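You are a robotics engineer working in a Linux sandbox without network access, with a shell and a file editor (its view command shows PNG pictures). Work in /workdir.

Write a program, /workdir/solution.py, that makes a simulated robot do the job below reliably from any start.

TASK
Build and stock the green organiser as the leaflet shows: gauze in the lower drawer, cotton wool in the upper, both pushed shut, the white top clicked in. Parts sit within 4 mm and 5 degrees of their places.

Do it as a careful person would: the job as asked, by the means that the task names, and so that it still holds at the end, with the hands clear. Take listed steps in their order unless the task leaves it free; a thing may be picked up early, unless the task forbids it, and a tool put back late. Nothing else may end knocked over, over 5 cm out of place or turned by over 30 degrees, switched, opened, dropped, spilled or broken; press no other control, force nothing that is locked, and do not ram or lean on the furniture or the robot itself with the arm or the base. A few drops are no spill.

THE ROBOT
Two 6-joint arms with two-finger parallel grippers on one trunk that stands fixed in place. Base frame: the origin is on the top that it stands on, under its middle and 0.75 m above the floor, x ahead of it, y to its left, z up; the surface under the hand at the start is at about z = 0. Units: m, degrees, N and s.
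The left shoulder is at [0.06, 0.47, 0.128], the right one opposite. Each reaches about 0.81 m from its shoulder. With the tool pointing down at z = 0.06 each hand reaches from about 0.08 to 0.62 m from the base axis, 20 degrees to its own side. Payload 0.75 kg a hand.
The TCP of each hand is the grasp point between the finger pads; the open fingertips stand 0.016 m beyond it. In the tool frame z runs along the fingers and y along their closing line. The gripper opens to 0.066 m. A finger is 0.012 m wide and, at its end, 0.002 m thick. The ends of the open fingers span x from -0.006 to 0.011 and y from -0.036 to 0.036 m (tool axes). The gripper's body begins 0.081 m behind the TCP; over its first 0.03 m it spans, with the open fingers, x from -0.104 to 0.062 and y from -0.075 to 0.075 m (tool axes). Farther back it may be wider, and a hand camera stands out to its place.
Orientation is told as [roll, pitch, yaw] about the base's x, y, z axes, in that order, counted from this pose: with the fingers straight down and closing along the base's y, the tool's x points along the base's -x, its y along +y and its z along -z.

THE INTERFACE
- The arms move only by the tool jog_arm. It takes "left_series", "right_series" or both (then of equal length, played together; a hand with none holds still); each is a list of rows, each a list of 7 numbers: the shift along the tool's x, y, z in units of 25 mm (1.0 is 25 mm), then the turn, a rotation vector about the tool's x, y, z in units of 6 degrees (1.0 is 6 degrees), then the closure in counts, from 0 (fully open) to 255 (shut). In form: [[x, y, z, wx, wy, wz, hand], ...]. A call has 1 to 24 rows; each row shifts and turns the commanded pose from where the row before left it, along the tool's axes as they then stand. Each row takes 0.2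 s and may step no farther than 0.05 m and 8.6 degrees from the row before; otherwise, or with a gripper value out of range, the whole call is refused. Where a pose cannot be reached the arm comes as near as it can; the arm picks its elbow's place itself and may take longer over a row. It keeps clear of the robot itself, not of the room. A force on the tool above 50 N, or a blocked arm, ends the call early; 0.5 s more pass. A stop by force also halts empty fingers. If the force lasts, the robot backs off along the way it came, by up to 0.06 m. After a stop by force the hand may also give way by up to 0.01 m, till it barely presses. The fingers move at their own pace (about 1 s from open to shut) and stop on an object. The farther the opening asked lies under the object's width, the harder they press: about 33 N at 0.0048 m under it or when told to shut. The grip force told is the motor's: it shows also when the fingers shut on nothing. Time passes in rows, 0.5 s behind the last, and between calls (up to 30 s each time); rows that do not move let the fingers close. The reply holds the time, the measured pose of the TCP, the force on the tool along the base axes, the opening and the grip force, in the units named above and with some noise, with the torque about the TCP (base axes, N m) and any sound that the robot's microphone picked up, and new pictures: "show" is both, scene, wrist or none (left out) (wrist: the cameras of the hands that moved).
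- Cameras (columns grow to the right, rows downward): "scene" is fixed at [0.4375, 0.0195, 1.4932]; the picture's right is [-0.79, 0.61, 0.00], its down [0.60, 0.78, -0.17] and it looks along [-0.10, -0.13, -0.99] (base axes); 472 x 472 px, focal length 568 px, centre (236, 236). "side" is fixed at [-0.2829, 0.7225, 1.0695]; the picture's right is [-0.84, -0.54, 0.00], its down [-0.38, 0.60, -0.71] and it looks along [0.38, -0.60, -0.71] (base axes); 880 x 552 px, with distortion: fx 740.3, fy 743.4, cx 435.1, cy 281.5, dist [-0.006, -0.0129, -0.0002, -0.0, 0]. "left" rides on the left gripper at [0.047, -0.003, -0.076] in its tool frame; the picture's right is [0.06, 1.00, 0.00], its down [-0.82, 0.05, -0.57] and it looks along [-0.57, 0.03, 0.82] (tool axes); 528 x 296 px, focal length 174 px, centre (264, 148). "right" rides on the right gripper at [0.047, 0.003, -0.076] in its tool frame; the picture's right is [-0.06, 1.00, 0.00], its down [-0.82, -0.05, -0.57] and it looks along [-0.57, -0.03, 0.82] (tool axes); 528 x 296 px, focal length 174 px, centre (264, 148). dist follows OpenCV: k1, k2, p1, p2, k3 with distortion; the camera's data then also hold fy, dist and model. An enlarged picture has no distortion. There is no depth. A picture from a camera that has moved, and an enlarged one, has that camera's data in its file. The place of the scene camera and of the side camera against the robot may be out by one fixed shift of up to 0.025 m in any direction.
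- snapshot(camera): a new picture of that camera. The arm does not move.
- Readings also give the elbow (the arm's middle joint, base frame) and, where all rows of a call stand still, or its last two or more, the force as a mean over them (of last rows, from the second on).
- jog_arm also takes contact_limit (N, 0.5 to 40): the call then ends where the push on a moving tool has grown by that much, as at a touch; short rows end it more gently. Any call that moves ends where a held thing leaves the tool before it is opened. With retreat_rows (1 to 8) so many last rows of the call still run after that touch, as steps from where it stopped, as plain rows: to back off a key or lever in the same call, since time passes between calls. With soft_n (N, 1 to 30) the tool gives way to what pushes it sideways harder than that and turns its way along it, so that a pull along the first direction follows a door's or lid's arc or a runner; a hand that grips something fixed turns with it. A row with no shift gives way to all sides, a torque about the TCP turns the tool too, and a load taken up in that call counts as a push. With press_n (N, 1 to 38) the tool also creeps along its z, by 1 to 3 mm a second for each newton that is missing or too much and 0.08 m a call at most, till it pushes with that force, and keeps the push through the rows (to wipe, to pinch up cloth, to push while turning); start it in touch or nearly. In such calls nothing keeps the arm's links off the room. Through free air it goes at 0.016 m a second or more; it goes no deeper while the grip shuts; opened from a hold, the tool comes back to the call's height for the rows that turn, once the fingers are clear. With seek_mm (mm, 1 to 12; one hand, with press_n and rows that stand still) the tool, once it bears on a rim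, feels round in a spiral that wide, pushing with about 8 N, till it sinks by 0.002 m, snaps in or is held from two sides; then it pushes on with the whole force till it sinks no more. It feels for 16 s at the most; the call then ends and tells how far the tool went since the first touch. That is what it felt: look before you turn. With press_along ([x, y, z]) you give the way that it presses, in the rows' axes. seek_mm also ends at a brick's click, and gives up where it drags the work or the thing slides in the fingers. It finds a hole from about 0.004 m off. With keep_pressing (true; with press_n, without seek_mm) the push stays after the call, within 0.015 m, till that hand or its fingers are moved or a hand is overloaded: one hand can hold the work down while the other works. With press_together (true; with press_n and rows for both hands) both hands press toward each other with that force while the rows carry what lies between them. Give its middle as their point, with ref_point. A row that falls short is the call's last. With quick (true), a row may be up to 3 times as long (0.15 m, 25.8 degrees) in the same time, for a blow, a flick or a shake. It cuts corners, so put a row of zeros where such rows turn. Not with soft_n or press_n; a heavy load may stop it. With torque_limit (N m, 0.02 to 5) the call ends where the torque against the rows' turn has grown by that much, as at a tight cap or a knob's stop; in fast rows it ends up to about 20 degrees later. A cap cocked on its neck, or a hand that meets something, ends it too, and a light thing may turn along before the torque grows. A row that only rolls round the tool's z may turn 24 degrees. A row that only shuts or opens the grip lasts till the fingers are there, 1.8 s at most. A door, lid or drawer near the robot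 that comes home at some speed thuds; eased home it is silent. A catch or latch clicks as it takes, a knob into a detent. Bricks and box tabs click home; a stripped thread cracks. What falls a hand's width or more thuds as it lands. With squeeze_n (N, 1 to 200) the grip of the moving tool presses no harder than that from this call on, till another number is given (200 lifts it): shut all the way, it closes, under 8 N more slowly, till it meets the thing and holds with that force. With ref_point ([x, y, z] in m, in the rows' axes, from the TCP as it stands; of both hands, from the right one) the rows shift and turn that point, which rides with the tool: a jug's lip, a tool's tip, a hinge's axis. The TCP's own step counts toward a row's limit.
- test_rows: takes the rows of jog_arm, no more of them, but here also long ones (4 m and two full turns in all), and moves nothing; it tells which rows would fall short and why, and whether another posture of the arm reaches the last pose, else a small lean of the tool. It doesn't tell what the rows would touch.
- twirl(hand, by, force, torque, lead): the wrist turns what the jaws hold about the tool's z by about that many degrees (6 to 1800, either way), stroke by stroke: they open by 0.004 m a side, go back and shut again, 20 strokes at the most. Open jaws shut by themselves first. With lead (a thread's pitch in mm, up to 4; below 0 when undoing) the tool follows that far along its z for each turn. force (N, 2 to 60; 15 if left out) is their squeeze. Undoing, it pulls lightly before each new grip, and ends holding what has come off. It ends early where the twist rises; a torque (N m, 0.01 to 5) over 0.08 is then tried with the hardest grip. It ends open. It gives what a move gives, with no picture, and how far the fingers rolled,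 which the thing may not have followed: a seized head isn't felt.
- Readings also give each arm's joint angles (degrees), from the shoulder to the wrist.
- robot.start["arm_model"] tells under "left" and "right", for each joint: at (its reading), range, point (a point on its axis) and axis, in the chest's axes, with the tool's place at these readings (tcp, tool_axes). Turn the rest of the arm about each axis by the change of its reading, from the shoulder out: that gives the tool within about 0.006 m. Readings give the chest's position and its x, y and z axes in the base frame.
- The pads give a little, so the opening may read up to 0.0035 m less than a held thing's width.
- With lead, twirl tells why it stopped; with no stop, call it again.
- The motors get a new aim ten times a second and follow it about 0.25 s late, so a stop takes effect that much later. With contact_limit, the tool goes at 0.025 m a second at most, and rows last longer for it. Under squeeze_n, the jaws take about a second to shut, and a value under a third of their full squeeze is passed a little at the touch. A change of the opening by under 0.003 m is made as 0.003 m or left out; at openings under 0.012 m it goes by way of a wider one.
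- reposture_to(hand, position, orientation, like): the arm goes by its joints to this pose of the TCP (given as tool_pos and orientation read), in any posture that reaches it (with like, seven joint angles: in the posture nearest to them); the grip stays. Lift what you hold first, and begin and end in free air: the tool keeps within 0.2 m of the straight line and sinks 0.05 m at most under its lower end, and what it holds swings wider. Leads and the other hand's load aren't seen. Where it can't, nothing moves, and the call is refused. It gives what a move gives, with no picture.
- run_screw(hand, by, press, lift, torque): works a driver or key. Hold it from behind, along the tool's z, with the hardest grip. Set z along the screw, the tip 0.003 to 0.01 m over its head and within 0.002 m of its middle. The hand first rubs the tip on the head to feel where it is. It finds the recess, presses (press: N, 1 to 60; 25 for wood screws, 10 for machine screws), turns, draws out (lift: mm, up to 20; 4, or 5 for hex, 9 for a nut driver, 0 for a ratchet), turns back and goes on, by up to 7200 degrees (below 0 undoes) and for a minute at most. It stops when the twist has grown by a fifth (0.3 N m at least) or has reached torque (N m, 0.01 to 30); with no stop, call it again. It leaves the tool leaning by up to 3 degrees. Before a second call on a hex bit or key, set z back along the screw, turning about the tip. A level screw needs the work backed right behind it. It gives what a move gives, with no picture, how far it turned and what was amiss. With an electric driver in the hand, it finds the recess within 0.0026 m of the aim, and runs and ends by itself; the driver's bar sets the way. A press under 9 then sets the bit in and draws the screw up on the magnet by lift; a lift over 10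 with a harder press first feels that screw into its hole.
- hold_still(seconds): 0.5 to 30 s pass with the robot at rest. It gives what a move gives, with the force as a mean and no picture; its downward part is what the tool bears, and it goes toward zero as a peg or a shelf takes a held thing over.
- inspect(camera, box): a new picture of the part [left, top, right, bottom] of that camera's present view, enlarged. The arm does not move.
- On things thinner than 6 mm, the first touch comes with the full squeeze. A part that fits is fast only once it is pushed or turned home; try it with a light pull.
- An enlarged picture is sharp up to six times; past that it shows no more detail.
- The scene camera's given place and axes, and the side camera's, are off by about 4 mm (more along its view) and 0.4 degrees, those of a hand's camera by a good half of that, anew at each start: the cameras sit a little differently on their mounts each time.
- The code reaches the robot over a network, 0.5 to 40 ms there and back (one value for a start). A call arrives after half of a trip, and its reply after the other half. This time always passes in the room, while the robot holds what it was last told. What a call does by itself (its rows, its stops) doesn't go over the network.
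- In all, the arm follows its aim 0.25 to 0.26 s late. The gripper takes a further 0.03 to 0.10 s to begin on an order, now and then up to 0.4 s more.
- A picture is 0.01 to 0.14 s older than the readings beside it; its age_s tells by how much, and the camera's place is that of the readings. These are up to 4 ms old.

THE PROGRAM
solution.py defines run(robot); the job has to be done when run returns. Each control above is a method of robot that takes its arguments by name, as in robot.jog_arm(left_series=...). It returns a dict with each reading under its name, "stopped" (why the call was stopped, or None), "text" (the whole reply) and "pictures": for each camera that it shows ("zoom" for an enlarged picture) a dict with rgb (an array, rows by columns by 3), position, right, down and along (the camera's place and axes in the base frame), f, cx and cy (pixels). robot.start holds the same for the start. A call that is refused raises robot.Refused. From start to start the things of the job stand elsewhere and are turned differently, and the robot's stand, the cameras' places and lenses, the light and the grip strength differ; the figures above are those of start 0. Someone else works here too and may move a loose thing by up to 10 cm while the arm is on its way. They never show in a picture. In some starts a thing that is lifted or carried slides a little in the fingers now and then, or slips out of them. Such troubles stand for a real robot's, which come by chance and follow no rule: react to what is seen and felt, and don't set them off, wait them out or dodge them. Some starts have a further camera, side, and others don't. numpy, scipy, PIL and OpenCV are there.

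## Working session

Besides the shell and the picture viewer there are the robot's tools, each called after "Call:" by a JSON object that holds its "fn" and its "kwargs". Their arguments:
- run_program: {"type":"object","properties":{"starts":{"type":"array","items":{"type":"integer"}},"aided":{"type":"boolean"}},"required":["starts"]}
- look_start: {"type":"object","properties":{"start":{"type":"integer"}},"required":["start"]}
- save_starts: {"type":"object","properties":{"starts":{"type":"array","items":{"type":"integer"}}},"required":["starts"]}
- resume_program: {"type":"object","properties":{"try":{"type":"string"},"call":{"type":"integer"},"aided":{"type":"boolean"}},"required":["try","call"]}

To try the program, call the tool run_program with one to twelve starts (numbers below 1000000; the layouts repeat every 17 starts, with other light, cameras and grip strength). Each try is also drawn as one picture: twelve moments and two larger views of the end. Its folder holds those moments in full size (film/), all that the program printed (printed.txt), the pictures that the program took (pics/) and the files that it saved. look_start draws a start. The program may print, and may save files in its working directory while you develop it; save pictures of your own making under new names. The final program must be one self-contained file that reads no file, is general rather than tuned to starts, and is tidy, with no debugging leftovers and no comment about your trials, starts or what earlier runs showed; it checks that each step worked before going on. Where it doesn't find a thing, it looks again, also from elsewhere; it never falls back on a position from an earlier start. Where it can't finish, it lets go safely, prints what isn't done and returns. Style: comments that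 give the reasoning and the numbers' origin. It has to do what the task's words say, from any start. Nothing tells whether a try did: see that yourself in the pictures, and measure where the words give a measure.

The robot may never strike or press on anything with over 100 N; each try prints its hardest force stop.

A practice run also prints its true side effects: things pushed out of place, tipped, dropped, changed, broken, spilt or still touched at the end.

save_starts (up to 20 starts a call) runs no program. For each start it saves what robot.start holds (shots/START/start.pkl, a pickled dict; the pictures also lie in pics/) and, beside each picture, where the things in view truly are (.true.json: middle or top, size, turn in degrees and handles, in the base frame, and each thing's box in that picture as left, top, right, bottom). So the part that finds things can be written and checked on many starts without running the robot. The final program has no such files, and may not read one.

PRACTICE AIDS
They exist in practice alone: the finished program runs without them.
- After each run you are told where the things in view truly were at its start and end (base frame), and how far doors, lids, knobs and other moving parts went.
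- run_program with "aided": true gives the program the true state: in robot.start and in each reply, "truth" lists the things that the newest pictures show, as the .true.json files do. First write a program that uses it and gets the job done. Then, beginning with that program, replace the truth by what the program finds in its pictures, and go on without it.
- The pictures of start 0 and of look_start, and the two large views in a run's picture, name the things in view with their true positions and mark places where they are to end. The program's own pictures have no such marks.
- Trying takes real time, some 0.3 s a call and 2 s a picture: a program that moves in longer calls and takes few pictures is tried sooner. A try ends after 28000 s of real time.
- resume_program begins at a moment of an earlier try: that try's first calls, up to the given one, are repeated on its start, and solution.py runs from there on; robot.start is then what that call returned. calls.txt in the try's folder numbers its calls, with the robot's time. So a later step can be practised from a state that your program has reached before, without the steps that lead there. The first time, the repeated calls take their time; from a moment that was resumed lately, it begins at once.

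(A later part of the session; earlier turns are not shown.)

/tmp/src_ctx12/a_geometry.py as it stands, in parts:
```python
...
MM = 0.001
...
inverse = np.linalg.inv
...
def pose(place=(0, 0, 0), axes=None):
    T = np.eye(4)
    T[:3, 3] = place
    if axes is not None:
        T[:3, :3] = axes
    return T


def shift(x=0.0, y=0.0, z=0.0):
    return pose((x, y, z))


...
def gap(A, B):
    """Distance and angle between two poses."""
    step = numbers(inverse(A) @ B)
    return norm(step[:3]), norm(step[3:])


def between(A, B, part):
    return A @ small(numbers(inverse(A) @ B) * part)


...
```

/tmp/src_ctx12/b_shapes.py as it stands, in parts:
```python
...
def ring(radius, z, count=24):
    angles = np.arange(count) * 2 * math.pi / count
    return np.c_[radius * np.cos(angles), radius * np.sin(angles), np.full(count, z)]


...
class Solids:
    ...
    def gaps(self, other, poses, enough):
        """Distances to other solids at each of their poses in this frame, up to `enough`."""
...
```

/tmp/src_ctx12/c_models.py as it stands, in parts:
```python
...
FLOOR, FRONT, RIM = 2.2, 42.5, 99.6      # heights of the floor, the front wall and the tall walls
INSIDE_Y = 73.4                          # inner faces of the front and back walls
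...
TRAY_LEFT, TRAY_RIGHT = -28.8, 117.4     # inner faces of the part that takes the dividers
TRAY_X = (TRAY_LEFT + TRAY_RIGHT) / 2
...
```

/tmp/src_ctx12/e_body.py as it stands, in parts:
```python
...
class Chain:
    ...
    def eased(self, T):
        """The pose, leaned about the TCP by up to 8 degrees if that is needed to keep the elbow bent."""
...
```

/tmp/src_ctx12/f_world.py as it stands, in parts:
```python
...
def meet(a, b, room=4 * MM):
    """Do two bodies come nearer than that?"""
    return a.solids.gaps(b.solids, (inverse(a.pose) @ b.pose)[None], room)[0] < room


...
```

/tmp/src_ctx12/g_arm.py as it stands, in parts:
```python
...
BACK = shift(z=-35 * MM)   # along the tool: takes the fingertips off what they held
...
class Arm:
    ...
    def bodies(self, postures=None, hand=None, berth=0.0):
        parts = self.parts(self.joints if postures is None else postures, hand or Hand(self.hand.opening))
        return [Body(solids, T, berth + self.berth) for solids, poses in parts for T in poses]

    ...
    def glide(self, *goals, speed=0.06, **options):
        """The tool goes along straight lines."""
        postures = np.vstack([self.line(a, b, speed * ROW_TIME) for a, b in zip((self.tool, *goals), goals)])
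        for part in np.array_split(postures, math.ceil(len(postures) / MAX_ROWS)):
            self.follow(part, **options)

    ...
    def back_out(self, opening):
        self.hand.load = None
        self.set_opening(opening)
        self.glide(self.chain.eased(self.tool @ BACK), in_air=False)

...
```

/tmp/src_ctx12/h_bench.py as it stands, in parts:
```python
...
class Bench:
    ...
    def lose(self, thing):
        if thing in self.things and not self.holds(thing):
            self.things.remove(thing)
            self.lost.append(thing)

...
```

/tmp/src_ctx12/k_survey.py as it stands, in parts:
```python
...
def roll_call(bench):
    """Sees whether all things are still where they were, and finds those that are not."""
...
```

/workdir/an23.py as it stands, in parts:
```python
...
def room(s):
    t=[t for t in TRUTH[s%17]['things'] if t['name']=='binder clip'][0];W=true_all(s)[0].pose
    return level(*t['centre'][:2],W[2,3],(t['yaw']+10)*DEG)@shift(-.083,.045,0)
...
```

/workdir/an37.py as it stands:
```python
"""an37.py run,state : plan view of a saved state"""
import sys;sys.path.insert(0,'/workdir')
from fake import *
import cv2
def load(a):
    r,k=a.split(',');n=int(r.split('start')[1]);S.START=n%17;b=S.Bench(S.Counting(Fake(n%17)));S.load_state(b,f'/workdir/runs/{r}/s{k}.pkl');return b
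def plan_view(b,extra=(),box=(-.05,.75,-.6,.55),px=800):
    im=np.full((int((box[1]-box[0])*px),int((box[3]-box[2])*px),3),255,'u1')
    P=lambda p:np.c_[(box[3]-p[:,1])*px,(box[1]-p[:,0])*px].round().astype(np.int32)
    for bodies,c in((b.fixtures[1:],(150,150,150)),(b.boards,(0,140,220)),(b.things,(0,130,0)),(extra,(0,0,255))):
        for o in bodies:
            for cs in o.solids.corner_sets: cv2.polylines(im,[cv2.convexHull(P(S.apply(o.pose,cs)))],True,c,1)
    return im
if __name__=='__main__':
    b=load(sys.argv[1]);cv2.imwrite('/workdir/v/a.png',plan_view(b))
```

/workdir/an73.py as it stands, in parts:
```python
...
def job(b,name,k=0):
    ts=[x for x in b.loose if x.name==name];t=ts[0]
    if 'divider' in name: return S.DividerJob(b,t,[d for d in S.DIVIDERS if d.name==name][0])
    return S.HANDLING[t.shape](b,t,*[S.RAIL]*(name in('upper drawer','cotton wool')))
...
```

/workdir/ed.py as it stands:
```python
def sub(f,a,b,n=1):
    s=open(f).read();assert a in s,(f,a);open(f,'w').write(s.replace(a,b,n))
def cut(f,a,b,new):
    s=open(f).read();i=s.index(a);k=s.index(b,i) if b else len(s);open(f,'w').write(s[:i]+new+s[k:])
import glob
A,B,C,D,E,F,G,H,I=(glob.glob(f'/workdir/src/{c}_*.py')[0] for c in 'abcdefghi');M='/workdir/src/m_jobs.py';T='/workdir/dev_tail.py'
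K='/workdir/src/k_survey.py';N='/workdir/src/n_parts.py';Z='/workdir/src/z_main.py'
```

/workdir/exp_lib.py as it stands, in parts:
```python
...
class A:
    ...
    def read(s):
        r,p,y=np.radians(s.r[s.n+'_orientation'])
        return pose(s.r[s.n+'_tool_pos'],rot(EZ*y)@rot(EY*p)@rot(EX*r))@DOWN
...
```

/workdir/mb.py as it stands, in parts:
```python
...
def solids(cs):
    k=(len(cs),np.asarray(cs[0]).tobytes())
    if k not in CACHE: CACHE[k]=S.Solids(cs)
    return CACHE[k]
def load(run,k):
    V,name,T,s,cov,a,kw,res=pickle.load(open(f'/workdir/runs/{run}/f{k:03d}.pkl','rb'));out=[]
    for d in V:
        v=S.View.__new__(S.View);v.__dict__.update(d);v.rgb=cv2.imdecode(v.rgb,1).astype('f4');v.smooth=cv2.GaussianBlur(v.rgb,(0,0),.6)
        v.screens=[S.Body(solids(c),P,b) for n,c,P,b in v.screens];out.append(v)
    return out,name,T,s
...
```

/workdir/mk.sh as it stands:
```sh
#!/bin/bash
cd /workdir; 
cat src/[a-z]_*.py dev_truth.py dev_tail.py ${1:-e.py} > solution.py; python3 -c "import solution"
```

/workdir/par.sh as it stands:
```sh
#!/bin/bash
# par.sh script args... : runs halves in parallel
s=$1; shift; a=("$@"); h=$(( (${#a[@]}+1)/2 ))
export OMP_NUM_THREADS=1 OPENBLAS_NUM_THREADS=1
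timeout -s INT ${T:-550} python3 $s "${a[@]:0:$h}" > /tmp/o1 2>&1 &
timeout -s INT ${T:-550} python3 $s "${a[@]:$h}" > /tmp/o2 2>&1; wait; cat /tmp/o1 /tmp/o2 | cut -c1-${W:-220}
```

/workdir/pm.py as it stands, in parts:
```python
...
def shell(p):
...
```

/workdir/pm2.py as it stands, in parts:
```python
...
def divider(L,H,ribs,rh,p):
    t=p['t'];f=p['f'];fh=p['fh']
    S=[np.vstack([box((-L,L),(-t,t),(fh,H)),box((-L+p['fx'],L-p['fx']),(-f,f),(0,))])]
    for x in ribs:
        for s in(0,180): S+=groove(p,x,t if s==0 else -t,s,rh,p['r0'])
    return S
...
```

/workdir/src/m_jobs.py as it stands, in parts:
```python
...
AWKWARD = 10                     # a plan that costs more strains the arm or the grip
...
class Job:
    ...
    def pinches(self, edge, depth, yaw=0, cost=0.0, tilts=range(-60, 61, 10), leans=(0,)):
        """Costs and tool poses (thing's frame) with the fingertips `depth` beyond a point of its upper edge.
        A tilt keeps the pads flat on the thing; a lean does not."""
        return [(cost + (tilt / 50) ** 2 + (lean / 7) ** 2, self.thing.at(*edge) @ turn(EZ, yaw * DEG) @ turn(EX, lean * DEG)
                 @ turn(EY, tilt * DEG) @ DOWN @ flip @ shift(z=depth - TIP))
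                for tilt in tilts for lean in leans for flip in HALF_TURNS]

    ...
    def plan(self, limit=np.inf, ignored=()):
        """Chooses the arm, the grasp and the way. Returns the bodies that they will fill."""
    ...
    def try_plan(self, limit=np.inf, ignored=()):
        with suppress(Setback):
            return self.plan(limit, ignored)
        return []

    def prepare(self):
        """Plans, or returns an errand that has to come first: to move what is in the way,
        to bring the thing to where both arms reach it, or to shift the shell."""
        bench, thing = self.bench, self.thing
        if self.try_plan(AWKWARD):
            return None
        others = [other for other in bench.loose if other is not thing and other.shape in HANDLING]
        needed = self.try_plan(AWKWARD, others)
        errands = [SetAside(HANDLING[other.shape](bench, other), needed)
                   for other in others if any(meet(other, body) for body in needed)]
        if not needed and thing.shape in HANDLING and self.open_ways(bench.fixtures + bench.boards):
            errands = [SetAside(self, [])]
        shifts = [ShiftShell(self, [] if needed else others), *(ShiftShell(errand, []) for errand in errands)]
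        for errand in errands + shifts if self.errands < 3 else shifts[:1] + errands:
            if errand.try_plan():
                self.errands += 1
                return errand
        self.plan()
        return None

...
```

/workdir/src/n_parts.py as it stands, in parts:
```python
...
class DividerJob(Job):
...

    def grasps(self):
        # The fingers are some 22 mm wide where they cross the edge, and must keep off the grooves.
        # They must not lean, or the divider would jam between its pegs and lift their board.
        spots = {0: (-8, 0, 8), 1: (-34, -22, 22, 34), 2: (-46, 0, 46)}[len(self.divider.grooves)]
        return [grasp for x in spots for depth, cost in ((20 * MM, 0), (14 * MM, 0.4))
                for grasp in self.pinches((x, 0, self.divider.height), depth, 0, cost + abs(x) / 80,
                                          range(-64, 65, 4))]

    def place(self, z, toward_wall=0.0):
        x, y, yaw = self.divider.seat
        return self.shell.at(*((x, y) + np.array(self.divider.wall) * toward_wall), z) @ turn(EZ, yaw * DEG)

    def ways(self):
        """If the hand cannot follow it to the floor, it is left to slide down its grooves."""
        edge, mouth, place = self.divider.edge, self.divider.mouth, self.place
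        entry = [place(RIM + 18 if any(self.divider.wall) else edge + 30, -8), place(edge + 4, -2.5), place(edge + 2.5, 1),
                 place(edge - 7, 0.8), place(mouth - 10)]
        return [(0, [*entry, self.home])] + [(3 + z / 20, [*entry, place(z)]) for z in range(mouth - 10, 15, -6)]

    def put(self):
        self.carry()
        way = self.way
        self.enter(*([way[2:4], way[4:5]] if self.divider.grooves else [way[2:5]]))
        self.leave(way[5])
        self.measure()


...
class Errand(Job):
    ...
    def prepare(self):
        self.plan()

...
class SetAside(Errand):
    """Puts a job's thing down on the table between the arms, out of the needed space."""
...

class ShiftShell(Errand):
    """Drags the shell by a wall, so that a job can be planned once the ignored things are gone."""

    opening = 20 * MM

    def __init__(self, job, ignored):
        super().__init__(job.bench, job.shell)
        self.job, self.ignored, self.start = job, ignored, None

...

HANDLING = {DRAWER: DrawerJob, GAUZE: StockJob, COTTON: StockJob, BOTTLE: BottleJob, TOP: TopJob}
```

```bash
cd /workdir && PYTHONPATH=. python3 - <<'E'
from ed import *
old=open('/tmp/src_ctx12/n_parts.py').read()
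i=old.index('''    def ways(self):
        edge, place = self.divider.edge''')
cut(N,'''    def ways(self):
        """If the hand cannot follow it''','    def put(self):',old[i:old.index('    def put(self):',i)])
cut(N,'''    def grasps(self):
        # The fingers are some 22 mm''','    def place(self, z, toward','''    def grasps(self, tilt=48, leans=(-8, -4, 0, 4, 8)):
        # The fingers are some 22 mm wide where they cross the edge, and must keep off the grooves.
        # They lean only as a last resort: that can jam the divider between its pegs, so that their board is lifted.
        spots = {0: (-8, 0, 8), 1: (-34, -22, 22, 34), 2: (-46, 0, 46)}[len(self.divider.grooves)]
        return [grasp for x in spots for depth, cost in ((20 * MM, 0), (14 * MM, 0.4)) for lean in leans
                for grasp in self.pinches((x, 0, self.divider.height), depth, 0, cost + abs(x) / 80 + AWKWARD * bool(lean),
                                          range(-tilt, tilt + 1, 4), (lean,))]

''')
cut(N,'class ShiftShell(Errand):','HANDLING = {','''class Drag(Errand):
    """Drags a thing and its train, so that a job can be planned once the ignored things are gone.
    The first of the train is what slides on the table. Here a way is given in the thing's own frame."""

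    def __init__(self, job, thing, train, ignored=()):
        super().__init__(job.bench, thing)
        self.job, self.train, self.ignored = job, train, ignored

    def taking(self, arm, grasp):
        tool = self.thing.pose @ grasp
        return [arm.chain.eased(tool @ BACK), tool, tool]

    def putting(self, arm, grasp, way):
        return self.taking(arm, way[-1] @ grasp)

    def outcome(self, way):
        """The poses in which the way leaves the bodies. The train follows only its first step."""
        motion = self.thing.pose @ way[0] @ inverse(self.thing.pose)
        return {body: motion @ body.pose for body in self.train} | {self.thing: self.thing.pose @ way[-1]}

    @staticmethod
    def arrange(poses):
        for body, T in poses.items():
            body.pose = T

    def helps(self, way):
        """Does the train get there without nearing anything that is close to it, and can the job then be planned?"""
        before, after, sled = self.outcome([pose()]), self.outcome(way), self.train[0]
        path = np.array([between(before[sled], after[sled], part) for part in np.linspace(0, 1, 9)])
        rooms = (body.solids.gaps(sled.solids, inverse(body.pose) @ path, 5 * MM)
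                 for body in self.bench.bodies()[1:] if body not in self.train)
        if any(room.min() < min(room[0], 5 * MM) - 1 * MM for room in rooms):
            return False
        self.arrange(after)
        planned = self.job.try_plan(AWKWARD - 2, self.ignored)   # it will not end just there
        self.arrange(before)
        return bool(planned)

    def put(self):
        arm, thing, after = self.arm, self.thing, self.outcome(self.way)
        arm.glide(*thing.pose @ self.way @ inverse(arm.hand.grip), speed=0.04, in_air=False)
        arm.back_out(self.release)
        self.arrange(after)
        self.done, thing.haunts = True, [thing.pose]
        self.bench.lose(thing)
        roll_call(self.bench)


class ShiftRack(Drag):
    """Pulls the dividers' board by a divider, if the shelf is in the elbow's way. The pegs take the board along
    across the divider. Lengthwise it slides through them, and one pair is enough to keep it upright."""

    lean = DividerJob.lean

    def __init__(self, job):
        rack = job.bench.boards[0]
        super().__init__(job, job.thing, [rack, *(thing for thing in job.bench.loose if meet(rack, thing))])

    def grasps(self):
        return self.job.grasps(68, (0,))

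    def open_ways(self, obstacles):
        slide = self.thing.solids.high[0] / 2
        ways = ([shift(y=y * MM), shift(x, y * MM)] for x in (-slide, slide, 0) for y in (-46, 46, -30, 30))
        return [(0, way) for way in itertools.islice(filter(self.helps, ways), self.thing in self.train)]


class ShiftShell(Drag):
    opening = 20 * MM

    def __init__(self, job, ignored):
        super().__init__(job, job.shell, [job.shell, *filter(job.bench.in_shell, job.bench.things)], ignored)

    def grasps(self):
        """By the front wall or else by a tall one, away from the grooves."""
        spots = [(-6, -INSIDE_Y - 1.3, FRONT, 0), (TRAY_X, -INSIDE_Y - 1.3, FRONT, 0),
                 (TRAY_LEFT - 1.25, -2, RIM, 90), (8, INSIDE_Y + 1.3, RIM, 0)]
        return [grasp for x, y, z, yaw in spots
                for grasp in self.pinches((x, y, z), (7 if yaw else 18) * MM, yaw, (abs(x) + z) / 40)]

    @cached_property
    def goals(self):
        """A few places that help, as near as can be to where the shell stood at first."""
        here = self.shell.pose
        for radius in (0, 25, 40, 70, 100):
            goals = [pose(step * MM) @ self.bench.shell_origin for step in ring(radius, 0, 12 if radius else 1)]
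            goals = [goal for goal in goals if gap(goal, here)[0] > 12 * MM and self.helps([inverse(here) @ goal])]
            if goals:
                return goals
        return []

    def open_ways(self, obstacles):
        return [(20 * np.mean([gap(goal, other)[0] for other in self.goals]), [inverse(self.shell.pose) @ goal])
                for goal in self.goals]


''')
sub(M,'''        if not needed and thing.shape in HANDLING and self.open_ways(bench.fixtures + bench.boards):
            errands = [SetAside(self, [])]''','''        if not needed and self.open_ways(bench.fixtures + bench.boards):
            errands = [SetAside(self, []) if thing.shape in HANDLING else ShiftRack(self)]''')
sub(M,"to bring the thing to where both arms reach it, or","to bring the thing into better reach, or")
E
./mk.sh; cat > an74.py <<'E'
from an73 import *
for r in sys.argv[1:]:
    n=sorted(os.popen(f'ls /workdir/runs/{r}/s[0-9]*.pkl').read().split())[0][-7:-4]
    b=load(f'{r},{n}');j=job(b,'tall long divider');t0=time.time()
    try: e=j.prepare() or j
    except S.Setback: print(r,'none');continue
    print(r,type(e).__name__,S.COST,e.arm.name,e.grasp[:3,3]*1e3,e.grasp[:3,2],e.way[-1][:3,3]*1e3,round(time.time()-t0),[getattr(x,'name','') for x in getattr(e,'train',[])][1:3])
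    if e is not j: e.arrange(e.outcome(e.way));j.plan();print('   then',S.COST,j.grasp[:3,3]*1e3,j.grasp[:3,2])
E
python3 an74.py 026_start114 026_start143 027_start159 030_start182 030_start177 032_start194
```

```text
026_start114 DividerJob [4.43] right [-22.52   0.    69.15] [ 0.  0. -1.] [45.35 19.35  2.25] 3 []
026_start143 ShiftRack [4.28] right [-37.33   0.    70.5 ] [ 0.74  0.   -0.67] [-38.19 -46.     0.  ] 8 ['top', 'tall long divider']
   then [1.54] [-36.12   0.    65.17] [-0.07  0.   -1.  ]
027_start159 ShiftRack [4.78] right [-34.71   0.    70.02] [ 0.74  0.   -0.67] [-40.14 -46.     0.  ] 8 ['top', 'tall long divider']
   then [1.28] [-37.68   0.    68.7 ] [ 0.  0. -1.]
030_start182 ShiftRack [2.64] right [-31.94   0.    64.68] [ 0.74  0.   -0.67] [-37.19 -30.     0.  ] 9 ['tall long divider', 'low long divider']
   then [1.89] [35.47  0.   63.39] [ 0.14  0.   -0.99]
030_start177 DividerJob [3.18] right [-35.7    0.    70.87] [ 0.  0. -1.] [46.51 19.84  2.31] 3 []
032_start194 ShiftShell [2.09] right [ -6.59 -77.72  42.25] [-0.17  0.   -0.98] [-23.12  32.64  -0.14] 133 ['shell']Traceback (most recent call last):
  File "/workdir/an74.py", line 8, in <module>
    if e is not j: e.arrange(e.outcome(e.way));j.plan();print('   then',S.COST,j.grasp[:3,3]*1e3,j.grasp[:3,2])
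                                               ~~~~~~^^
  File "/workdir/solution.py", line 2739, in g
    def g(self, *a, **k): save_state(self.bench); return f(self, *a, **k)
                                                         ~^^^^^^^^^^^^^^^
  File "/workdir/solution.py", line 2679, in g
    t = time.time(); r = f(self, *a, **k); say(name, show(self, r), f'{time.time()-t:.1f}s'); return r
                         ~^^^^^^^^^^^^^^^
  File "/workdir/solution.py", line 1921, in plan
    self.arm, self.grasp, self.way = cheapest(options, limit)
                                     ~~~~~~~~^^^^^^^^^^^^^^^^
  File "/workdir/solution.py", line 2721, in cheapest
    options = list(options); COST[:] = [round(float(min([o[0] for o in options], default=np.inf)), 2)]; return _cheapest(options, *a)
                                                                                                               ~~~~~~~~~^^^^^^^^^^^^^
  File "/workdir/solution.py", line 1810, in cheapest
    raise Setback("no arm can get there")
solution.Setback: no arm can get there
```

```bash
cd /workdir && PYTHONPATH=. python3 - <<'E'
from ed import *
sub(N,"def grasps(self, tilt=48, leans=(-8, -4, 0, 4, 8)):","def grasps(self):")
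sub(N,"for lean in leans\n","for lean in range(-8, 9, 4)\n")
sub(N,"range(-tilt, tilt + 1, 4), (lean,))]","range(-48, 49, 4), (lean,))]")
sub(N,"        return self.job.grasps(68, (0,))\n","""        divider = self.job.divider
        return [grasp for part in (-0.4, -0.32, 0.32, 0.4)
                for grasp in self.pinches((part * divider.length, 0, divider.height), 16 * MM, tilts=range(-68, 69, 4))]
""")
E
./mk.sh; python3 an74.py 026_start143 027_start159 030_start182 032_start194
```

```text
026_start143 ShiftRack [1.68] right [-61.1    0.    69.16] [ 0.69  0.   -0.72] [-38.19 -46.     0.  ] 8 ['top', 'tall long divider']
   then [1.54] [-36.12   0.    65.17] [-0.07  0.   -1.  ]
027_start159 ShiftRack [1.72] right [-64.23   0.    72.7 ] [ 0.69  0.   -0.72] [-40.14 -46.     0.  ] 8 ['top', 'tall long divider']
   then [1.28] [-37.68   0.    68.7 ] [ 0.  0. -1.]
030_start182 ShiftRack [1.39] right [-59.51   0.    67.35] [ 0.64  0.   -0.77] [-37.19 -30.     0.  ] 8 ['tall long divider', 'low long divider']
   then [1.89] [35.47  0.   63.39] [ 0.14  0.   -0.99]
032_start194 ShiftRack [2.32] right [-60.3    0.    68.25] [ 0.74  0.   -0.67] [-37.69 -46.     0.  ] 8 ['top', 'tall long divider']
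   then [2.0] [-35.65   0.    64.26] [-0.07  0.   -1.  ]
```

```bash
cd /workdir && ONLY='drawer|gauze|cotton|bottle|top' W=400 ./par.sh an73.py $(ls runs | grep -E '^0(26|27|30|32)')
```

```text
026_start108 L 6 ["lower drawer: SetAside upper drawer 0.55 (was ('DrawerJob', '0.48')) 4s"]
026_start114 L 12 ["lower drawer: SetAside bottle 0.0 (was ('DrawerJob', '0.46')) 5s"]
026_start116 L 14 ["gauze: SetAside gauze 8.16 (was ('SetAside', '8.15')) 3s"]
026_start121 L 2 ["bottle: SetAside bottle 12.09 (was ('SetAside', '12.1')) 14s"]
026_start136 L 0 ["lower drawer: SetAside bottle 0.02 (was ('DrawerJob', '0.49')) 7s"]
026_start141 L 5 ["bottle: SetAside bottle 0.51 (was ('SetAside', '0.51')) 1s"]
026_start143 L 7 ["lower drawer: SetAside gauze 0.9 (was ('DrawerJob', '0.46')) 3s"]
026_start145 L 9 ["bottle: SetAside bottle 0.92 (was ('SetAside', '0.91')) 1s"]
027_start155 L 2 ["bottle: SetAside bottle 13.32 (was ('SetAside', '13.32')) 13s"]
027_start159 L 6 ["lower drawer: SetAside upper drawer 0.56 (was ('DrawerJob', '0.48')) 4s"]
027_start168 L 15 ["gauze: ShiftShell shell 2.07 (was ('SetAside', '6.63')) 12s"]
027_start169 L 16 ["lower drawer: SetAside gauze 7.23 (was ('DrawerJob', '0.48')) 6s"]
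030_start170 L 0 ["lower drawer: SetAside bottle 0.0 (was ('DrawerJob', '0.5')) 7s"]
030_start175 L 5 ["bottle: SetAside bottle 0.55 (was ('SetAside', '0.55')) 1s"]
030_start177 L 7 ["lower drawer: SetAside gauze 2.46 (was ('DrawerJob', '0.46')) 3s", "top: SetAside top 5.36 (was ('SetAside', '5.55')) 25s"]
030_start182 L 12 ["lower drawer: SetAside bottle 0.0 (was ('DrawerJob', '0.48')) 4s"]
030_start184 L 14 ["gauze: SetAside gauze 6.12 (was ('SetAside', '6.12')) 3s"]
032_start189 L 2 ["bottle: SetAside bottle 12.61 (was ('SetAside', '12.61')) 14s"]
032_start193 L 6 ["lower drawer: SetAside upper drawer 0.54 (was ('DrawerJob', '0.49')) 4s"]
```

Call:
{"fn": "run_program", "kwargs": {"starts": [194,159,182,188,189,195,143,200,203,211], "aided": true}}

```text
start 194: the program ran to its end; ended at 1254 s after 721 calls; force stops 0; side effects: none; picture: runs/034_start194/film.png
truly, at the start (base frame, m): green organiser shell middle [0.41, -0.037, 0.048], turned -95.0 degrees; tall long divider middle [0.362, -0.339, 0.039], turned -91.0 degrees; low long divider middle [0.306, -0.338, 0.027], turned -91.0 degrees; tall short divider middle [0.247, -0.407, 0.036], turned -91.0 degrees; low short divider middle [0.249, -0.265, 0.026], turned -91.0 degrees; low short divider middle [0.248, -0.335, 0.026], turned -91.0 degrees; surgical spirit bottle middle [0.129, -0.292, 0.054], turned -48.0 degrees; green drawer middle [0.327, 0.305, 0.025], turned -92.0 degrees; green drawer middle [0.268, 0.187, 0.025], turned -94.0 degrees; gauze pack middle [0.245, -0.025, 0.007], turned 21.0 degrees; folded cotton wool middle [0.52, 0.297, 0.016], turned 140.0 degrees; organiser top middle [0.464, -0.438, 0.013], turned -172.0 degrees; binder clip middle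 [0.28, -0.47, 0.394], turned -9.0 degrees; muscle gel tube middle [0.34, -0.552, 0.441], turned -179.0 degrees; glue stick middle [0.26, -0.553, 0.433], turned -179.0 degrees; oil dropper bottle middle [0.41, -0.552, 0.428], turned -171.0 degrees
truly, at the end (base frame, m): green organiser shell middle [0.413, -0.045, 0.048], turned -94.0 degrees; tall long divider middle [0.429, -0.092, 0.033], turned 86.0 degrees; low long divider middle [0.386, -0.089, 0.022], turned -94.0 degrees; tall short divider middle [0.459, -0.094, 0.03], turned -3.0 degrees; low short divider middle [0.361, -0.062, 0.02], turned -3.0 degrees; low short divider middle [0.357, -0.113, 0.02], turned -4.0 degrees; surgical spirit bottle middle [0.457, -0.134, 0.057], turned 85.0 degrees; green drawer middle [0.41, 0.032, 0.066], turned -94.0 degrees; green drawer middle [0.41, 0.035, 0.019], turned -94.0 degrees; gauze pack middle [0.415, 0.032, 0.012], turned -93.0 degrees; folded cotton wool middle [0.418, 0.035, 0.061], turned 86.0 degrees; organiser top middle [0.418, 0.033, 0.102], turned -94.0 degrees; white plastic pouch middle [0.318, 0.46, 0.002]; clear tape middle [0.318, 0.393, 0.005]; divider board middle [0.329, -0.338, 0.007], turned -91.0 degrees; drawer board middle [0.346, 0.243, 0.0], turned -94.0 degrees
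truly, parts that move: upper organiser drawer slides from 0 (shut) to 123 (open) mm: 0 at the start, 0 to 0 on the way, 0 at the end; lower organiser drawer slides from 0 (shut) to 123 (open) mm: 1.4 at the start, 1.4 to 1.4 on the way, 1.4 at the end; binder clip jaw turns from 0 (shut) to 40 (open) degrees: -0 at the start, -0 to -0 on the way, -0 at the end

start 159: the program ran to its end; ended at 1457 s after 814 calls; force stops 0; side effects: none; picture: runs/034_start159/film.png
truly, at the start (base frame, m): green organiser shell middle [0.402, -0.008, 0.047], turned -85.0 degrees; tall long divider middle [0.389, -0.319, 0.037], turned -91.0 degrees; low long divider middle [0.329, -0.318, 0.025], turned -91.0 degrees; tall short divider middle [0.268, -0.39, 0.034], turned -91.0 degrees; low short divider middle [0.27, -0.24, 0.023], turned -91.0 degrees; low short divider middle [0.269, -0.314, 0.023], turned -91.0 degrees; surgical spirit bottle middle [0.526, -0.091, 0.052], turned 155.0 degrees; green drawer middle [0.226, 0.316, 0.022], turned -85.0 degrees; green drawer middle [0.324, 0.201, 0.022], turned -90.0 degrees; gauze pack middle [0.231, 0.047, 0.002], turned 5.0 degrees; folded cotton wool middle [0.449, 0.307, 0.014], turned -3.0 degrees; organiser top middle [0.488, -0.375, 0.009], turned 171.0 degrees; divider board middle [0.395, -0.319, 0.003], turned -91.0 degrees; binder clip middle [0.327, -0.444, 0.389], turned -5.0 degrees; drawer board middle [0.311, 0.263, -0.004], turned -85.0 degrees; organiser leaflet middle [0.678, -0.203, 0.125], turned -85.0 degrees
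truly, at the end (base frame, m): green organiser shell middle [0.402, -0.008, 0.047], turned -85.0 degrees; tall long divider middle [0.427, -0.055, 0.031], turned 95.0 degrees; low long divider middle [0.382, -0.059, 0.019], turned -85.0 degrees; tall short divider middle [0.459, -0.052, 0.028], turned 6.0 degrees; low short divider middle [0.35, -0.035, 0.017], turned 6.0 degrees; low short divider middle [0.356, -0.089, 0.017], turned 6.0 degrees; surgical spirit bottle middle [0.526, -0.091, 0.052], turned 155.0 degrees; green drawer middle [0.386, 0.072, 0.065], turned -85.0 degrees; green drawer middle [0.386, 0.073, 0.016], turned -84.0 degrees; gauze pack middle [0.391, 0.073, 0.008], turned -86.0 degrees; folded cotton wool middle [0.417, 0.112, 0.115], turned 80.0 degrees; organiser top middle [0.448, -0.371, 0.009], turned 172.0 degrees; white plastic pouch middle [0.288, 0.486, -0.002]; clear tape middle [0.293, 0.419, 0.0]; drawer board middle [0.311, 0.263, -0.004], turned -85.0 degrees; upper organiser drawer middle [0.673, 0.269, 0.058], slid to 0.0 (shut 0.0, open 0.129)
truly, parts that move: upper organiser drawer slides from 0 (shut) to 129 (open) mm: 0 at the start, 0 to 0 on the way, 0 at the end; lower organiser drawer slides from 0 (shut) to 129 (open) mm: 1.5 at the start, 1.5 to 1.5 on the way, 1.5 at the end

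start 182: the program ran to its end; ended at 1371 s after 790 calls; force stops 1, the hardest at 58 N; side effects: none; picture: runs/034_start182/film.png
truly, at the start (base frame, m): green organiser shell middle [0.408, -0.106, 0.049], turned -104.0 degrees; tall long divider middle [0.346, -0.375, 0.04], turned -97.0 degrees; low long divider middle [0.292, -0.368, 0.029], turned -97.0 degrees; tall short divider middle [0.228, -0.428, 0.037], turned -97.0 degrees; low short divider middle [0.245, -0.292, 0.027], turned -97.0 degrees; low short divider middle [0.237, -0.36, 0.027], turned -97.0 degrees; surgical spirit bottle middle [0.196, -0.024, 0.054], turned -29.0 degrees; green drawer middle [0.282, 0.255, 0.027], turned -94.0 degrees; green drawer middle [0.171, 0.136, 0.026], turned 80.0 degrees; gauze pack middle [0.525, 0.095, 0.016], turned 127.0 degrees; folded cotton wool middle [0.529, 0.26, 0.019], turned 60.0 degrees; organiser top middle [0.054, -0.22, 0.006], turned 174.0 degrees; binder clip middle [0.26, -0.51, 0.396], turned -13.0 degrees; drawer board middle [0.355, 0.185, 0.002], turned -94.0 degrees; divider board middle [0.351, -0.376, 0.009], turned -97.0 degrees; makeup brush middle [0.555, -0.516, 0.403], turned -3.0 degrees
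truly, at the end (base frame, m): green organiser shell middle [0.405, -0.099, 0.049], turned -102.0 degrees; tall long divider middle [0.414, -0.147, 0.034], turned -102.0 degrees; low long divider middle [0.373, -0.137, 0.023], turned -102.0 degrees; tall short divider middle [0.442, -0.153, 0.031], turned 168.0 degrees; low short divider middle [0.352, -0.108, 0.021], turned -12.0 degrees; low short divider middle [0.342, -0.156, 0.021], turned -12.0 degrees; surgical spirit bottle middle [0.434, -0.189, 0.057], turned -98.0 degrees; green drawer middle [0.413, -0.023, 0.066], turned -102.0 degrees; green drawer middle [0.413, -0.023, 0.021], turned -102.0 degrees; gauze pack middle [0.42, -0.028, 0.014], turned 77.0 degrees; folded cotton wool middle [0.422, -0.024, 0.061], turned 77.0 degrees; organiser top middle [0.422, -0.025, 0.101], turned -102.0 degrees; white plastic pouch middle [0.355, 0.416, 0.004]; clear tape middle [0.351, 0.349, 0.007]; divider board middle [0.322, -0.372, 0.009], turned -97.0 degrees; binder clip middle [0.26, -0.51, 0.396], turned -13.0 degrees
truly, parts that move: upper organiser drawer slides from 0 (shut) to 124 (open) mm: -0 at the start, -0 to -0 on the way, -0 at the end; lower organiser drawer slides from 0 (shut) to 124 (open) mm: 1.4 at the start, 1.4 to 1.4 on the way, 1.4 at the end

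start 188: the program ran to its end; ended at 1291 s after 718 calls; force stops 0; side effects: none; picture: runs/034_start188/film.png
truly, at the start (base frame, m): green organiser shell middle [0.387, -0.067, 0.049], turned -89.0 degrees; tall long divider middle [0.326, -0.334, 0.04], turned -90.0 degrees; low long divider middle [0.271, -0.334, 0.029], turned -90.0 degrees; tall short divider middle [0.216, -0.402, 0.037], turned -90.0 degrees; low short divider middle [0.215, -0.264, 0.027], turned -90.0 degrees; low short divider middle [0.216, -0.332, 0.027], turned -90.0 degrees; surgical spirit bottle middle [0.277, -0.481, 0.055], turned 156.0 degrees; green drawer middle [0.268, 0.237, 0.027], turned -91.0 degrees; green drawer middle [0.2, 0.066, 0.025], turned 13.0 degrees; gauze pack middle [0.514, 0.145, 0.017], turned -59.0 degrees; folded cotton wool middle [0.446, 0.326, 0.017], turned 2.0 degrees; organiser top middle [0.434, -0.397, 0.015], turned -160.0 degrees; binder clip middle [0.277, -0.483, 0.396], turned -9.0 degrees; muscle gel tube middle [0.338, -0.565, 0.443], turned -179.0 degrees; oil dropper bottle middle [0.408, -0.564, 0.432], turned -171.0 degrees; oil dropper bottle middle [0.478, -0.563, 0.432], turned -179.0 degrees
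truly, at the end (base frame, m): green organiser shell middle [0.396, -0.083, 0.049], turned -90.0 degrees; tall long divider middle [0.415, -0.128, 0.035], turned -90.0 degrees; low long divider middle [0.372, -0.128, 0.024], turned -90.0 degrees; tall short divider middle [0.444, -0.128, 0.032], turned 0.0 degrees; low short divider middle [0.346, -0.103, 0.022], turned 179.0 degrees; low short divider middle [0.346, -0.153, 0.022], turned -1.0 degrees; surgical spirit bottle middle [0.445, -0.168, 0.057], turned -160.0 degrees; green drawer middle [0.389, -0.007, 0.067], turned -90.0 degrees; green drawer middle [0.389, -0.007, 0.021], turned -90.0 degrees; gauze pack middle [0.394, -0.007, 0.014], turned -91.0 degrees; folded cotton wool middle [0.396, -0.007, 0.062], turned 89.0 degrees; organiser top middle [0.397, -0.007, 0.101], turned -90.0 degrees; white plastic pouch middle [0.314, 0.447, 0.005]; clear tape middle [0.313, 0.381, 0.008]; drawer board middle [0.364, 0.2, 0.003], turned -91.0 degrees; upper organiser drawer middle [0.68, 0.195, 0.061], slid to -0.0 (shut 0.0, open 0.121)
truly, parts that move: upper organiser drawer slides from 0 (shut) to 121 (open) mm: -0 at the start, -0 to -0 on the way, -0 at the end; lower organiser drawer slides from 0 (shut) to 121 (open) mm: 1.4 at the start, 1.4 to 1.4 on the way, 1.4 at the end

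start 189: the program ran to its end; ended at 1210 s after 733 calls; force stops 0; side effects: none; picture: runs/034_start189/film.png
truly, at the start (base frame, m): green organiser shell middle [0.427, -0.088, 0.049], turned -81.0 degrees; tall long divider middle [0.416, -0.373, 0.04], turned -75.0 degrees; low long divider middle [0.363, -0.388, 0.028], turned -75.0 degrees; tall short divider middle [0.326, -0.468, 0.037], turned -75.0 degrees; low short divider middle [0.291, -0.334, 0.027], turned -75.0 degrees; low short divider middle [0.309, -0.4, 0.027], turned -75.0 degrees; surgical spirit bottle middle [0.526, -0.537, 0.015], turned 17.0 degrees; green drawer middle [0.239, 0.236, 0.027], turned 58.0 degrees; green drawer middle [0.194, -0.029, 0.018], turned 69.0 degrees; gauze pack middle [0.522, 0.142, 0.018], turned 58.0 degrees; folded cotton wool middle [0.43, 0.263, 0.02], turned 44.0 degrees; organiser top middle [0.072, -0.267, 0.006], turned -15.0 degrees; binder clip middle [0.331, -0.493, 0.395], turned -7.0 degrees; binder clip jaw middle [0.33, -0.499, 0.403], turned to -0.0 degrees (shut 0.0, open 40.0); white plastic pouch middle [0.336, 0.438, 0.004]; clear tape middle [0.338, 0.372, 0.007]
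truly, at the end (base frame, m): green organiser shell middle [0.427, -0.091, 0.049], turned -81.0 degrees; tall long divider middle [0.453, -0.133, 0.034], turned 99.0 degrees; low long divider middle [0.411, -0.139, 0.023], turned 99.0 degrees; tall short divider middle [0.481, -0.128, 0.031], turned 9.0 degrees; low short divider middle [0.381, -0.119, 0.021], turned 9.0 degrees; low short divider middle [0.389, -0.168, 0.021], turned 9.0 degrees; surgical spirit bottle middle [0.488, -0.166, 0.057], turned 38.0 degrees; green drawer middle [0.408, -0.018, 0.066], turned -81.0 degrees; green drawer middle [0.407, -0.017, 0.021], turned -82.0 degrees; gauze pack middle [0.413, -0.015, 0.014], turned 99.0 degrees; folded cotton wool middle [0.414, -0.016, 0.061], turned -81.0 degrees; organiser top middle [0.415, -0.016, 0.101], turned -81.0 degrees; white plastic pouch middle [0.336, 0.438, 0.004]; clear tape middle [0.338, 0.372, 0.007]; drawer board middle [0.37, 0.217, 0.003], turned -89.0 degrees; binder clip middle [0.331, -0.493, 0.395], turned -7.0 degrees
truly, parts that move: binder clip jaw turns from 0 (shut) to 40 (open) degrees: -0 at the start, -0 to -0 on the way, -0 at the end; upper organiser drawer slides from 0 (shut) to 127 (open) mm: 0 at the start, 0 to 0 on the way, 0 at the end; lower organiser drawer slides from 0 (shut) to 127 (open) mm: 1.5 at the start, 1.5 to 1.5 on the way, 1.5 at the end

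start 195: the program ran to its end; ended at 343 s after 84 calls; force stops 0; side effects: none; picture: runs/034_start195/film.png
truly, at the start (base frame, m): green organiser shell middle [0.397, -0.074, 0.043], turned -90.0 degrees; tall long divider middle [0.324, -0.339, 0.034], turned -98.0 degrees; low long divider middle [0.268, -0.331, 0.024], turned -98.0 degrees; tall short divider middle [0.204, -0.389, 0.033], turned -98.0 degrees; low short divider middle [0.223, -0.253, 0.022], turned -98.0 degrees; low short divider middle [0.214, -0.321, 0.022], turned -98.0 degrees; surgical spirit bottle middle [0.373, -0.294, 0.057], turned 154.0 degrees; green drawer middle [0.263, 0.293, 0.02], turned 91.0 degrees; green drawer middle [0.153, 0.106, 0.018], turned -166.0 degrees; gauze pack middle [0.442, 0.167, 0.011], turned 92.0 degrees; folded cotton wool middle [0.514, 0.25, 0.013], turned -69.0 degrees; organiser top middle [0.413, -0.475, 0.007], turned -101.0 degrees; drawer board middle [0.352, 0.202, -0.004], turned -95.0 degrees; binder clip middle [0.279, -0.501, 0.39], turned -10.0 degrees; binder clip jaw middle [0.277, -0.508, 0.399], turned to -0.0 degrees (shut 0.0, open 40.0); divider board middle [0.327, -0.339, 0.004], turned -98.0 degrees
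truly, at the end (base frame, m): green organiser shell middle [0.397, -0.074, 0.043], turned -90.0 degrees; tall long divider middle [0.324, -0.339, 0.034], turned -98.0 degrees; low long divider middle [0.268, -0.331, 0.024], turned -98.0 degrees; tall short divider middle [0.204, -0.389, 0.033], turned -98.0 degrees; low short divider middle [0.223, -0.253, 0.022], turned -98.0 degrees; low short divider middle [0.214, -0.321, 0.022], turned -98.0 degrees; surgical spirit bottle middle [0.373, -0.294, 0.057], turned 154.0 degrees; green drawer middle [0.263, 0.293, 0.02], turned 91.0 degrees; green drawer middle [0.153, 0.106, 0.018], turned -166.0 degrees; gauze pack middle [0.442, 0.167, 0.011], turned 92.0 degrees; folded cotton wool middle [0.514, 0.25, 0.013], turned -69.0 degrees; organiser top middle [0.413, -0.475, 0.007], turned -101.0 degrees; white plastic pouch middle [0.332, 0.429, -0.002]; clear tape middle [0.331, 0.362, 0.001]; drawer board middle [0.352, 0.202, -0.004], turned -95.0 degrees; upper organiser drawer middle [0.694, 0.171, 0.055], slid to 0.0 (shut 0.0, open 0.123)
truly, parts that move: binder clip jaw turns from 0 (shut) to 40 (open) degrees: -0 at the start, -0 to -0 on the way, -0 at the end; upper organiser drawer slides from 0 (shut) to 123 (open) mm: 0 at the start, 0 to 0 on the way, 0 at the end; lower organiser drawer slides from 0 (shut) to 123 (open) mm: 1.4 at the start, 1.4 to 1.4 on the way, 1.4 at the end

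start 143: the program ran to its end; ended at 1398 s after 808 calls; force stops 0; side effects: none; picture: runs/034_start143/film.png
truly, at the start (base frame, m): green organiser shell middle [0.41, -0.037, 0.048], turned -95.0 degrees; tall long divider middle [0.362, -0.339, 0.039], turned -91.0 degrees; low long divider middle [0.306, -0.338, 0.027], turned -91.0 degrees; tall short divider middle [0.247, -0.407, 0.036], turned -91.0 degrees; low short divider middle [0.249, -0.265, 0.026], turned -91.0 degrees; low short divider middle [0.248, -0.335, 0.026], turned -91.0 degrees; surgical spirit bottle middle [0.129, -0.292, 0.054], turned -48.0 degrees; green drawer middle [0.327, 0.305, 0.025], turned -92.0 degrees; green drawer middle [0.268, 0.187, 0.025], turned -94.0 degrees; gauze pack middle [0.245, -0.025, 0.007], turned 21.0 degrees; folded cotton wool middle [0.52, 0.297, 0.016], turned 140.0 degrees; organiser top middle [0.464, -0.438, 0.013], turned -172.0 degrees; binder clip middle [0.28, -0.47, 0.394], turned -9.0 degrees; binder clip jaw middle [0.279, -0.478, 0.403], turned to -0.0 degrees (shut 0.0, open 40.0); muscle gel tube middle [0.34, -0.552, 0.441], turned -179.0 degrees; glue stick middle [0.26, -0.553, 0.433], turned -179.0 degrees
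truly, at the end (base frame, m): green organiser shell middle [0.41, -0.037, 0.048], turned -95.0 degrees; tall long divider middle [0.425, -0.085, 0.033], turned 85.0 degrees; low long divider middle [0.382, -0.082, 0.022], turned -95.0 degrees; tall short divider middle [0.454, -0.088, 0.03], turned -5.0 degrees; low short divider middle [0.358, -0.054, 0.02], turned -5.0 degrees; low short divider middle [0.352, -0.105, 0.02], turned 175.0 degrees; surgical spirit bottle middle [0.451, -0.126, 0.057], turned 80.0 degrees; green drawer middle [0.409, 0.04, 0.066], turned -95.0 degrees; green drawer middle [0.409, 0.042, 0.019], turned -95.0 degrees; gauze pack middle [0.416, 0.04, 0.012], turned -95.0 degrees; folded cotton wool middle [0.416, 0.04, 0.061], turned 85.0 degrees; organiser top middle [0.417, 0.04, 0.102], turned 85.0 degrees; clear tape middle [0.318, 0.393, 0.005]; white plastic pouch middle [0.318, 0.46, 0.002]; drawer board middle [0.346, 0.243, 0.0], turned -94.0 degrees
truly, parts that move: binder clip jaw turns from 0 (shut) to 40 (open) degrees: -0 at the start, -0 to -0 on the way, -0 at the end; upper organiser drawer slides from 0 (shut) to 123 (open) mm: 0 at the start, 0 to 0 on the way, 0 at the end; lower organiser drawer slides from 0 (shut) to 123 (open) mm: 1.4 at the start, 1.4 to 1.4 on the way, 1.4 at the end

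start 200: the program ran to its end; ended at 1026 s after 679 calls; force stops 0; side effects: none; picture: runs/034_start200/film.png
truly, at the start (base frame, m): green organiser shell middle [0.408, -0.037, 0.047], turned -76.0 degrees; tall long divider middle [0.366, -0.331, 0.038], turned -92.0 degrees; low long divider middle [0.309, -0.329, 0.026], turned -92.0 degrees; tall short divider middle [0.248, -0.398, 0.035], turned -92.0 degrees; low short divider middle [0.253, -0.254, 0.024], turned -92.0 degrees; low short divider middle [0.251, -0.325, 0.024], turned -92.0 degrees; surgical spirit bottle middle [0.282, -0.158, 0.053], turned 6.0 degrees; green drawer middle [0.241, 0.325, 0.024], turned 105.0 degrees; green drawer middle [0.172, 0.183, 0.023], turned -91.0 degrees; gauze pack middle [0.389, 0.186, 0.014], turned 66.0 degrees; folded cotton wool middle [0.519, 0.232, 0.016], turned 147.0 degrees; organiser top middle [0.491, -0.359, 0.011], turned -179.0 degrees; binder clip middle [0.338, -0.444, 0.391], turned -5.0 degrees; binder clip jaw middle [0.337, -0.451, 0.399], turned to -0.0 degrees (shut 0.0, open 40.0); divider board middle [0.372, -0.331, 0.005], turned -92.0 degrees; drawer board middle [0.346, 0.268, -0.002], turned -84.0 degrees
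truly, at the end (base frame, m): green organiser shell middle [0.413, -0.038, 0.047], turned -76.0 degrees; tall long divider middle [0.444, -0.079, 0.032], turned 104.0 degrees; low long divider middle [0.401, -0.09, 0.02], turned 104.0 degrees; tall short divider middle [0.473, -0.072, 0.029], turned 15.0 degrees; low short divider middle [0.368, -0.072, 0.018], turned 15.0 degrees; low short divider middle [0.381, -0.122, 0.018], turned 14.0 degrees; surgical spirit bottle middle [0.484, -0.11, 0.056], turned 5.0 degrees; green drawer middle [0.386, 0.036, 0.065], turned -76.0 degrees; green drawer middle [0.385, 0.036, 0.018], turned -76.0 degrees; gauze pack middle [0.392, 0.038, 0.01], turned 105.0 degrees; folded cotton wool middle [0.394, 0.039, 0.06], turned 104.0 degrees; organiser top middle [0.393, 0.039, 0.102], turned -76.0 degrees; clear tape middle [0.309, 0.42, 0.003]; drawer board middle [0.346, 0.268, -0.002], turned -84.0 degrees; white plastic pouch middle [0.304, 0.486, 0.0]; upper organiser drawer middle [0.688, 0.264, 0.058], slid to -0.0 (shut 0.0, open 0.124)
truly, parts that move: binder clip jaw turns from 0 (shut) to 40 (open) degrees: -0 at the start, -0 to -0 on the way, -0 at the end; upper organiser drawer slides from 0 (shut) to 124 (open) mm: -0 at the start, -0 to -0 on the way, -0 at the end; lower organiser drawer slides from 0 (shut) to 124 (open) mm: 1.4 at the start, 1.4 to 1.4 on the way, 1.4 at the end

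start 203: the program ran to its end; ended at 1193 s after 692 calls; force stops 0; side effects: none; picture: runs/034_start203/film.png
truly, at the start (base frame, m): green organiser shell middle [0.396, -0.084, 0.052], turned -94.0 degrees; tall long divider middle [0.333, -0.378, 0.041], turned -97.0 degrees; low long divider middle [0.271, -0.37, 0.029], turned -97.0 degrees; tall short divider middle [0.2, -0.438, 0.038], turned -97.0 degrees; low short divider middle [0.219, -0.284, 0.027], turned -97.0 degrees; low short divider middle [0.21, -0.36, 0.027], turned -97.0 degrees; surgical spirit bottle middle [0.098, -0.297, 0.057], turned 65.0 degrees; green drawer middle [0.24, 0.233, 0.025], turned 82.0 degrees; green drawer middle [0.208, 0.066, 0.024], turned -32.0 degrees; gauze pack middle [0.368, 0.106, 0.014], turned -70.0 degrees; folded cotton wool middle [0.514, 0.205, 0.017], turned 66.0 degrees; organiser top middle [0.44, -0.489, 0.013], turned 26.0 degrees; binder clip middle [0.25, -0.502, 0.392], turned -14.0 degrees; binder clip jaw middle [0.248, -0.509, 0.401], turned to -0.0 degrees (shut 0.0, open 40.0); white plastic pouch middle [0.365, 0.422, 0.001]; divider board middle [0.338, -0.379, 0.006], turned -97.0 degrees
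truly, at the end (base frame, m): green organiser shell middle [0.398, -0.082, 0.052], turned -94.0 degrees; tall long divider middle [0.415, -0.134, 0.035], turned -94.0 degrees; low long divider middle [0.368, -0.13, 0.022], turned -94.0 degrees; tall short divider middle [0.447, -0.136, 0.032], turned -5.0 degrees; low short divider middle [0.34, -0.101, 0.02], turned 176.0 degrees; low short divider middle [0.337, -0.156, 0.02], turned -4.0 degrees; surgical spirit bottle middle [0.443, -0.179, 0.06], turned 97.0 degrees; green drawer middle [0.396, 0.004, 0.071], turned -94.0 degrees; green drawer middle [0.396, 0.004, 0.02], turned -94.0 degrees; gauze pack middle [0.402, 0.004, 0.012], turned 86.0 degrees; folded cotton wool middle [0.407, 0.002, 0.065], turned 86.0 degrees; organiser top middle [0.404, 0.002, 0.11], turned 86.0 degrees
truly, parts that move: binder clip jaw turns from 0 (shut) to 40 (open) degrees: -0 at the start, -0 to -0 on the way, -0 at the end; upper organiser drawer slides from 0 (shut) to 125 (open) mm: -0 at the start, -0 to -0 on the way, -0 at the end; lower organiser drawer slides from 0 (shut) to 125 (open) mm: 1.4 at the start, 1.4 to 1.4 on the way, 1.4 at the end

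start 211: the program ran to its end; ended at 1535 s after 893 calls; force stops 0; side effects: none; picture: runs/034_start211/film.png
truly, at the start (base frame, m): green organiser shell middle [0.41, -0.037, 0.048], turned -95.0 degrees; tall long divider middle [0.362, -0.339, 0.039], turned -91.0 degrees; low long divider middle [0.305, -0.338, 0.027], turned -91.0 degrees; tall short divider middle [0.247, -0.407, 0.036], turned -91.0 degrees; low short divider middle [0.249, -0.265, 0.026], turned -91.0 degrees; low short divider middle [0.248, -0.335, 0.026], turned -91.0 degrees; surgical spirit bottle middle [0.129, -0.292, 0.054], turned -48.0 degrees; green drawer middle [0.327, 0.305, 0.025], turned -92.0 degrees; green drawer middle [0.268, 0.186, 0.025], turned -94.0 degrees; gauze pack middle [0.245, -0.025, 0.007], turned 21.0 degrees; folded cotton wool middle [0.52, 0.297, 0.016], turned 140.0 degrees; organiser top middle [0.464, -0.438, 0.013], turned -172.0 degrees; binder clip middle [0.28, -0.471, 0.394], turned -10.0 degrees; binder clip jaw middle [0.278, -0.478, 0.403], turned to -0.0 degrees (shut 0.0, open 40.0); white plastic pouch middle [0.318, 0.459, 0.002]; clear tape middle [0.318, 0.393, 0.005]
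truly, at the end (base frame, m): green organiser shell middle [0.437, -0.043, 0.048], turned -101.0 degrees; tall long divider middle [0.447, -0.092, 0.033], turned -101.0 degrees; low long divider middle [0.404, -0.084, 0.022], turned -101.0 degrees; tall short divider middle [0.476, -0.098, 0.03], turned -11.0 degrees; low short divider middle [0.382, -0.054, 0.02], turned -11.0 degrees; low short divider middle [0.373, -0.104, 0.02], turned 169.0 degrees; surgical spirit bottle middle [0.469, -0.135, 0.057], turned -38.0 degrees; green drawer middle [0.443, 0.034, 0.066], turned -101.0 degrees; green drawer middle [0.443, 0.035, 0.019], turned -101.0 degrees; gauze pack middle [0.448, 0.035, 0.012], turned -101.0 degrees; folded cotton wool middle [0.451, 0.034, 0.061], turned 79.0 degrees; organiser top middle [0.451, 0.034, 0.102], turned 79.0 degrees; binder clip middle [0.28, -0.471, 0.394], turned -10.0 degrees; drawer board middle [0.346, 0.243, 0.0], turned -94.0 degrees; binder clip jaw middle [0.278, -0.478, 0.403], turned to -0.0 degrees (shut 0.0, open 40.0)
truly, parts that move: binder clip jaw turns from 0 (shut) to 40 (open) degrees: -0 at the start, -0 to -0 on the way, -0 at the end; upper organiser drawer slides from 0 (shut) to 123 (open) mm: 0 at the start, 0 to 0 on the way, 0 at the end; lower organiser drawer slides from 0 (shut) to 123 (open) mm: 1.4 at the start, 1.4 to 1.4 on the way, 1.4 at the end
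```

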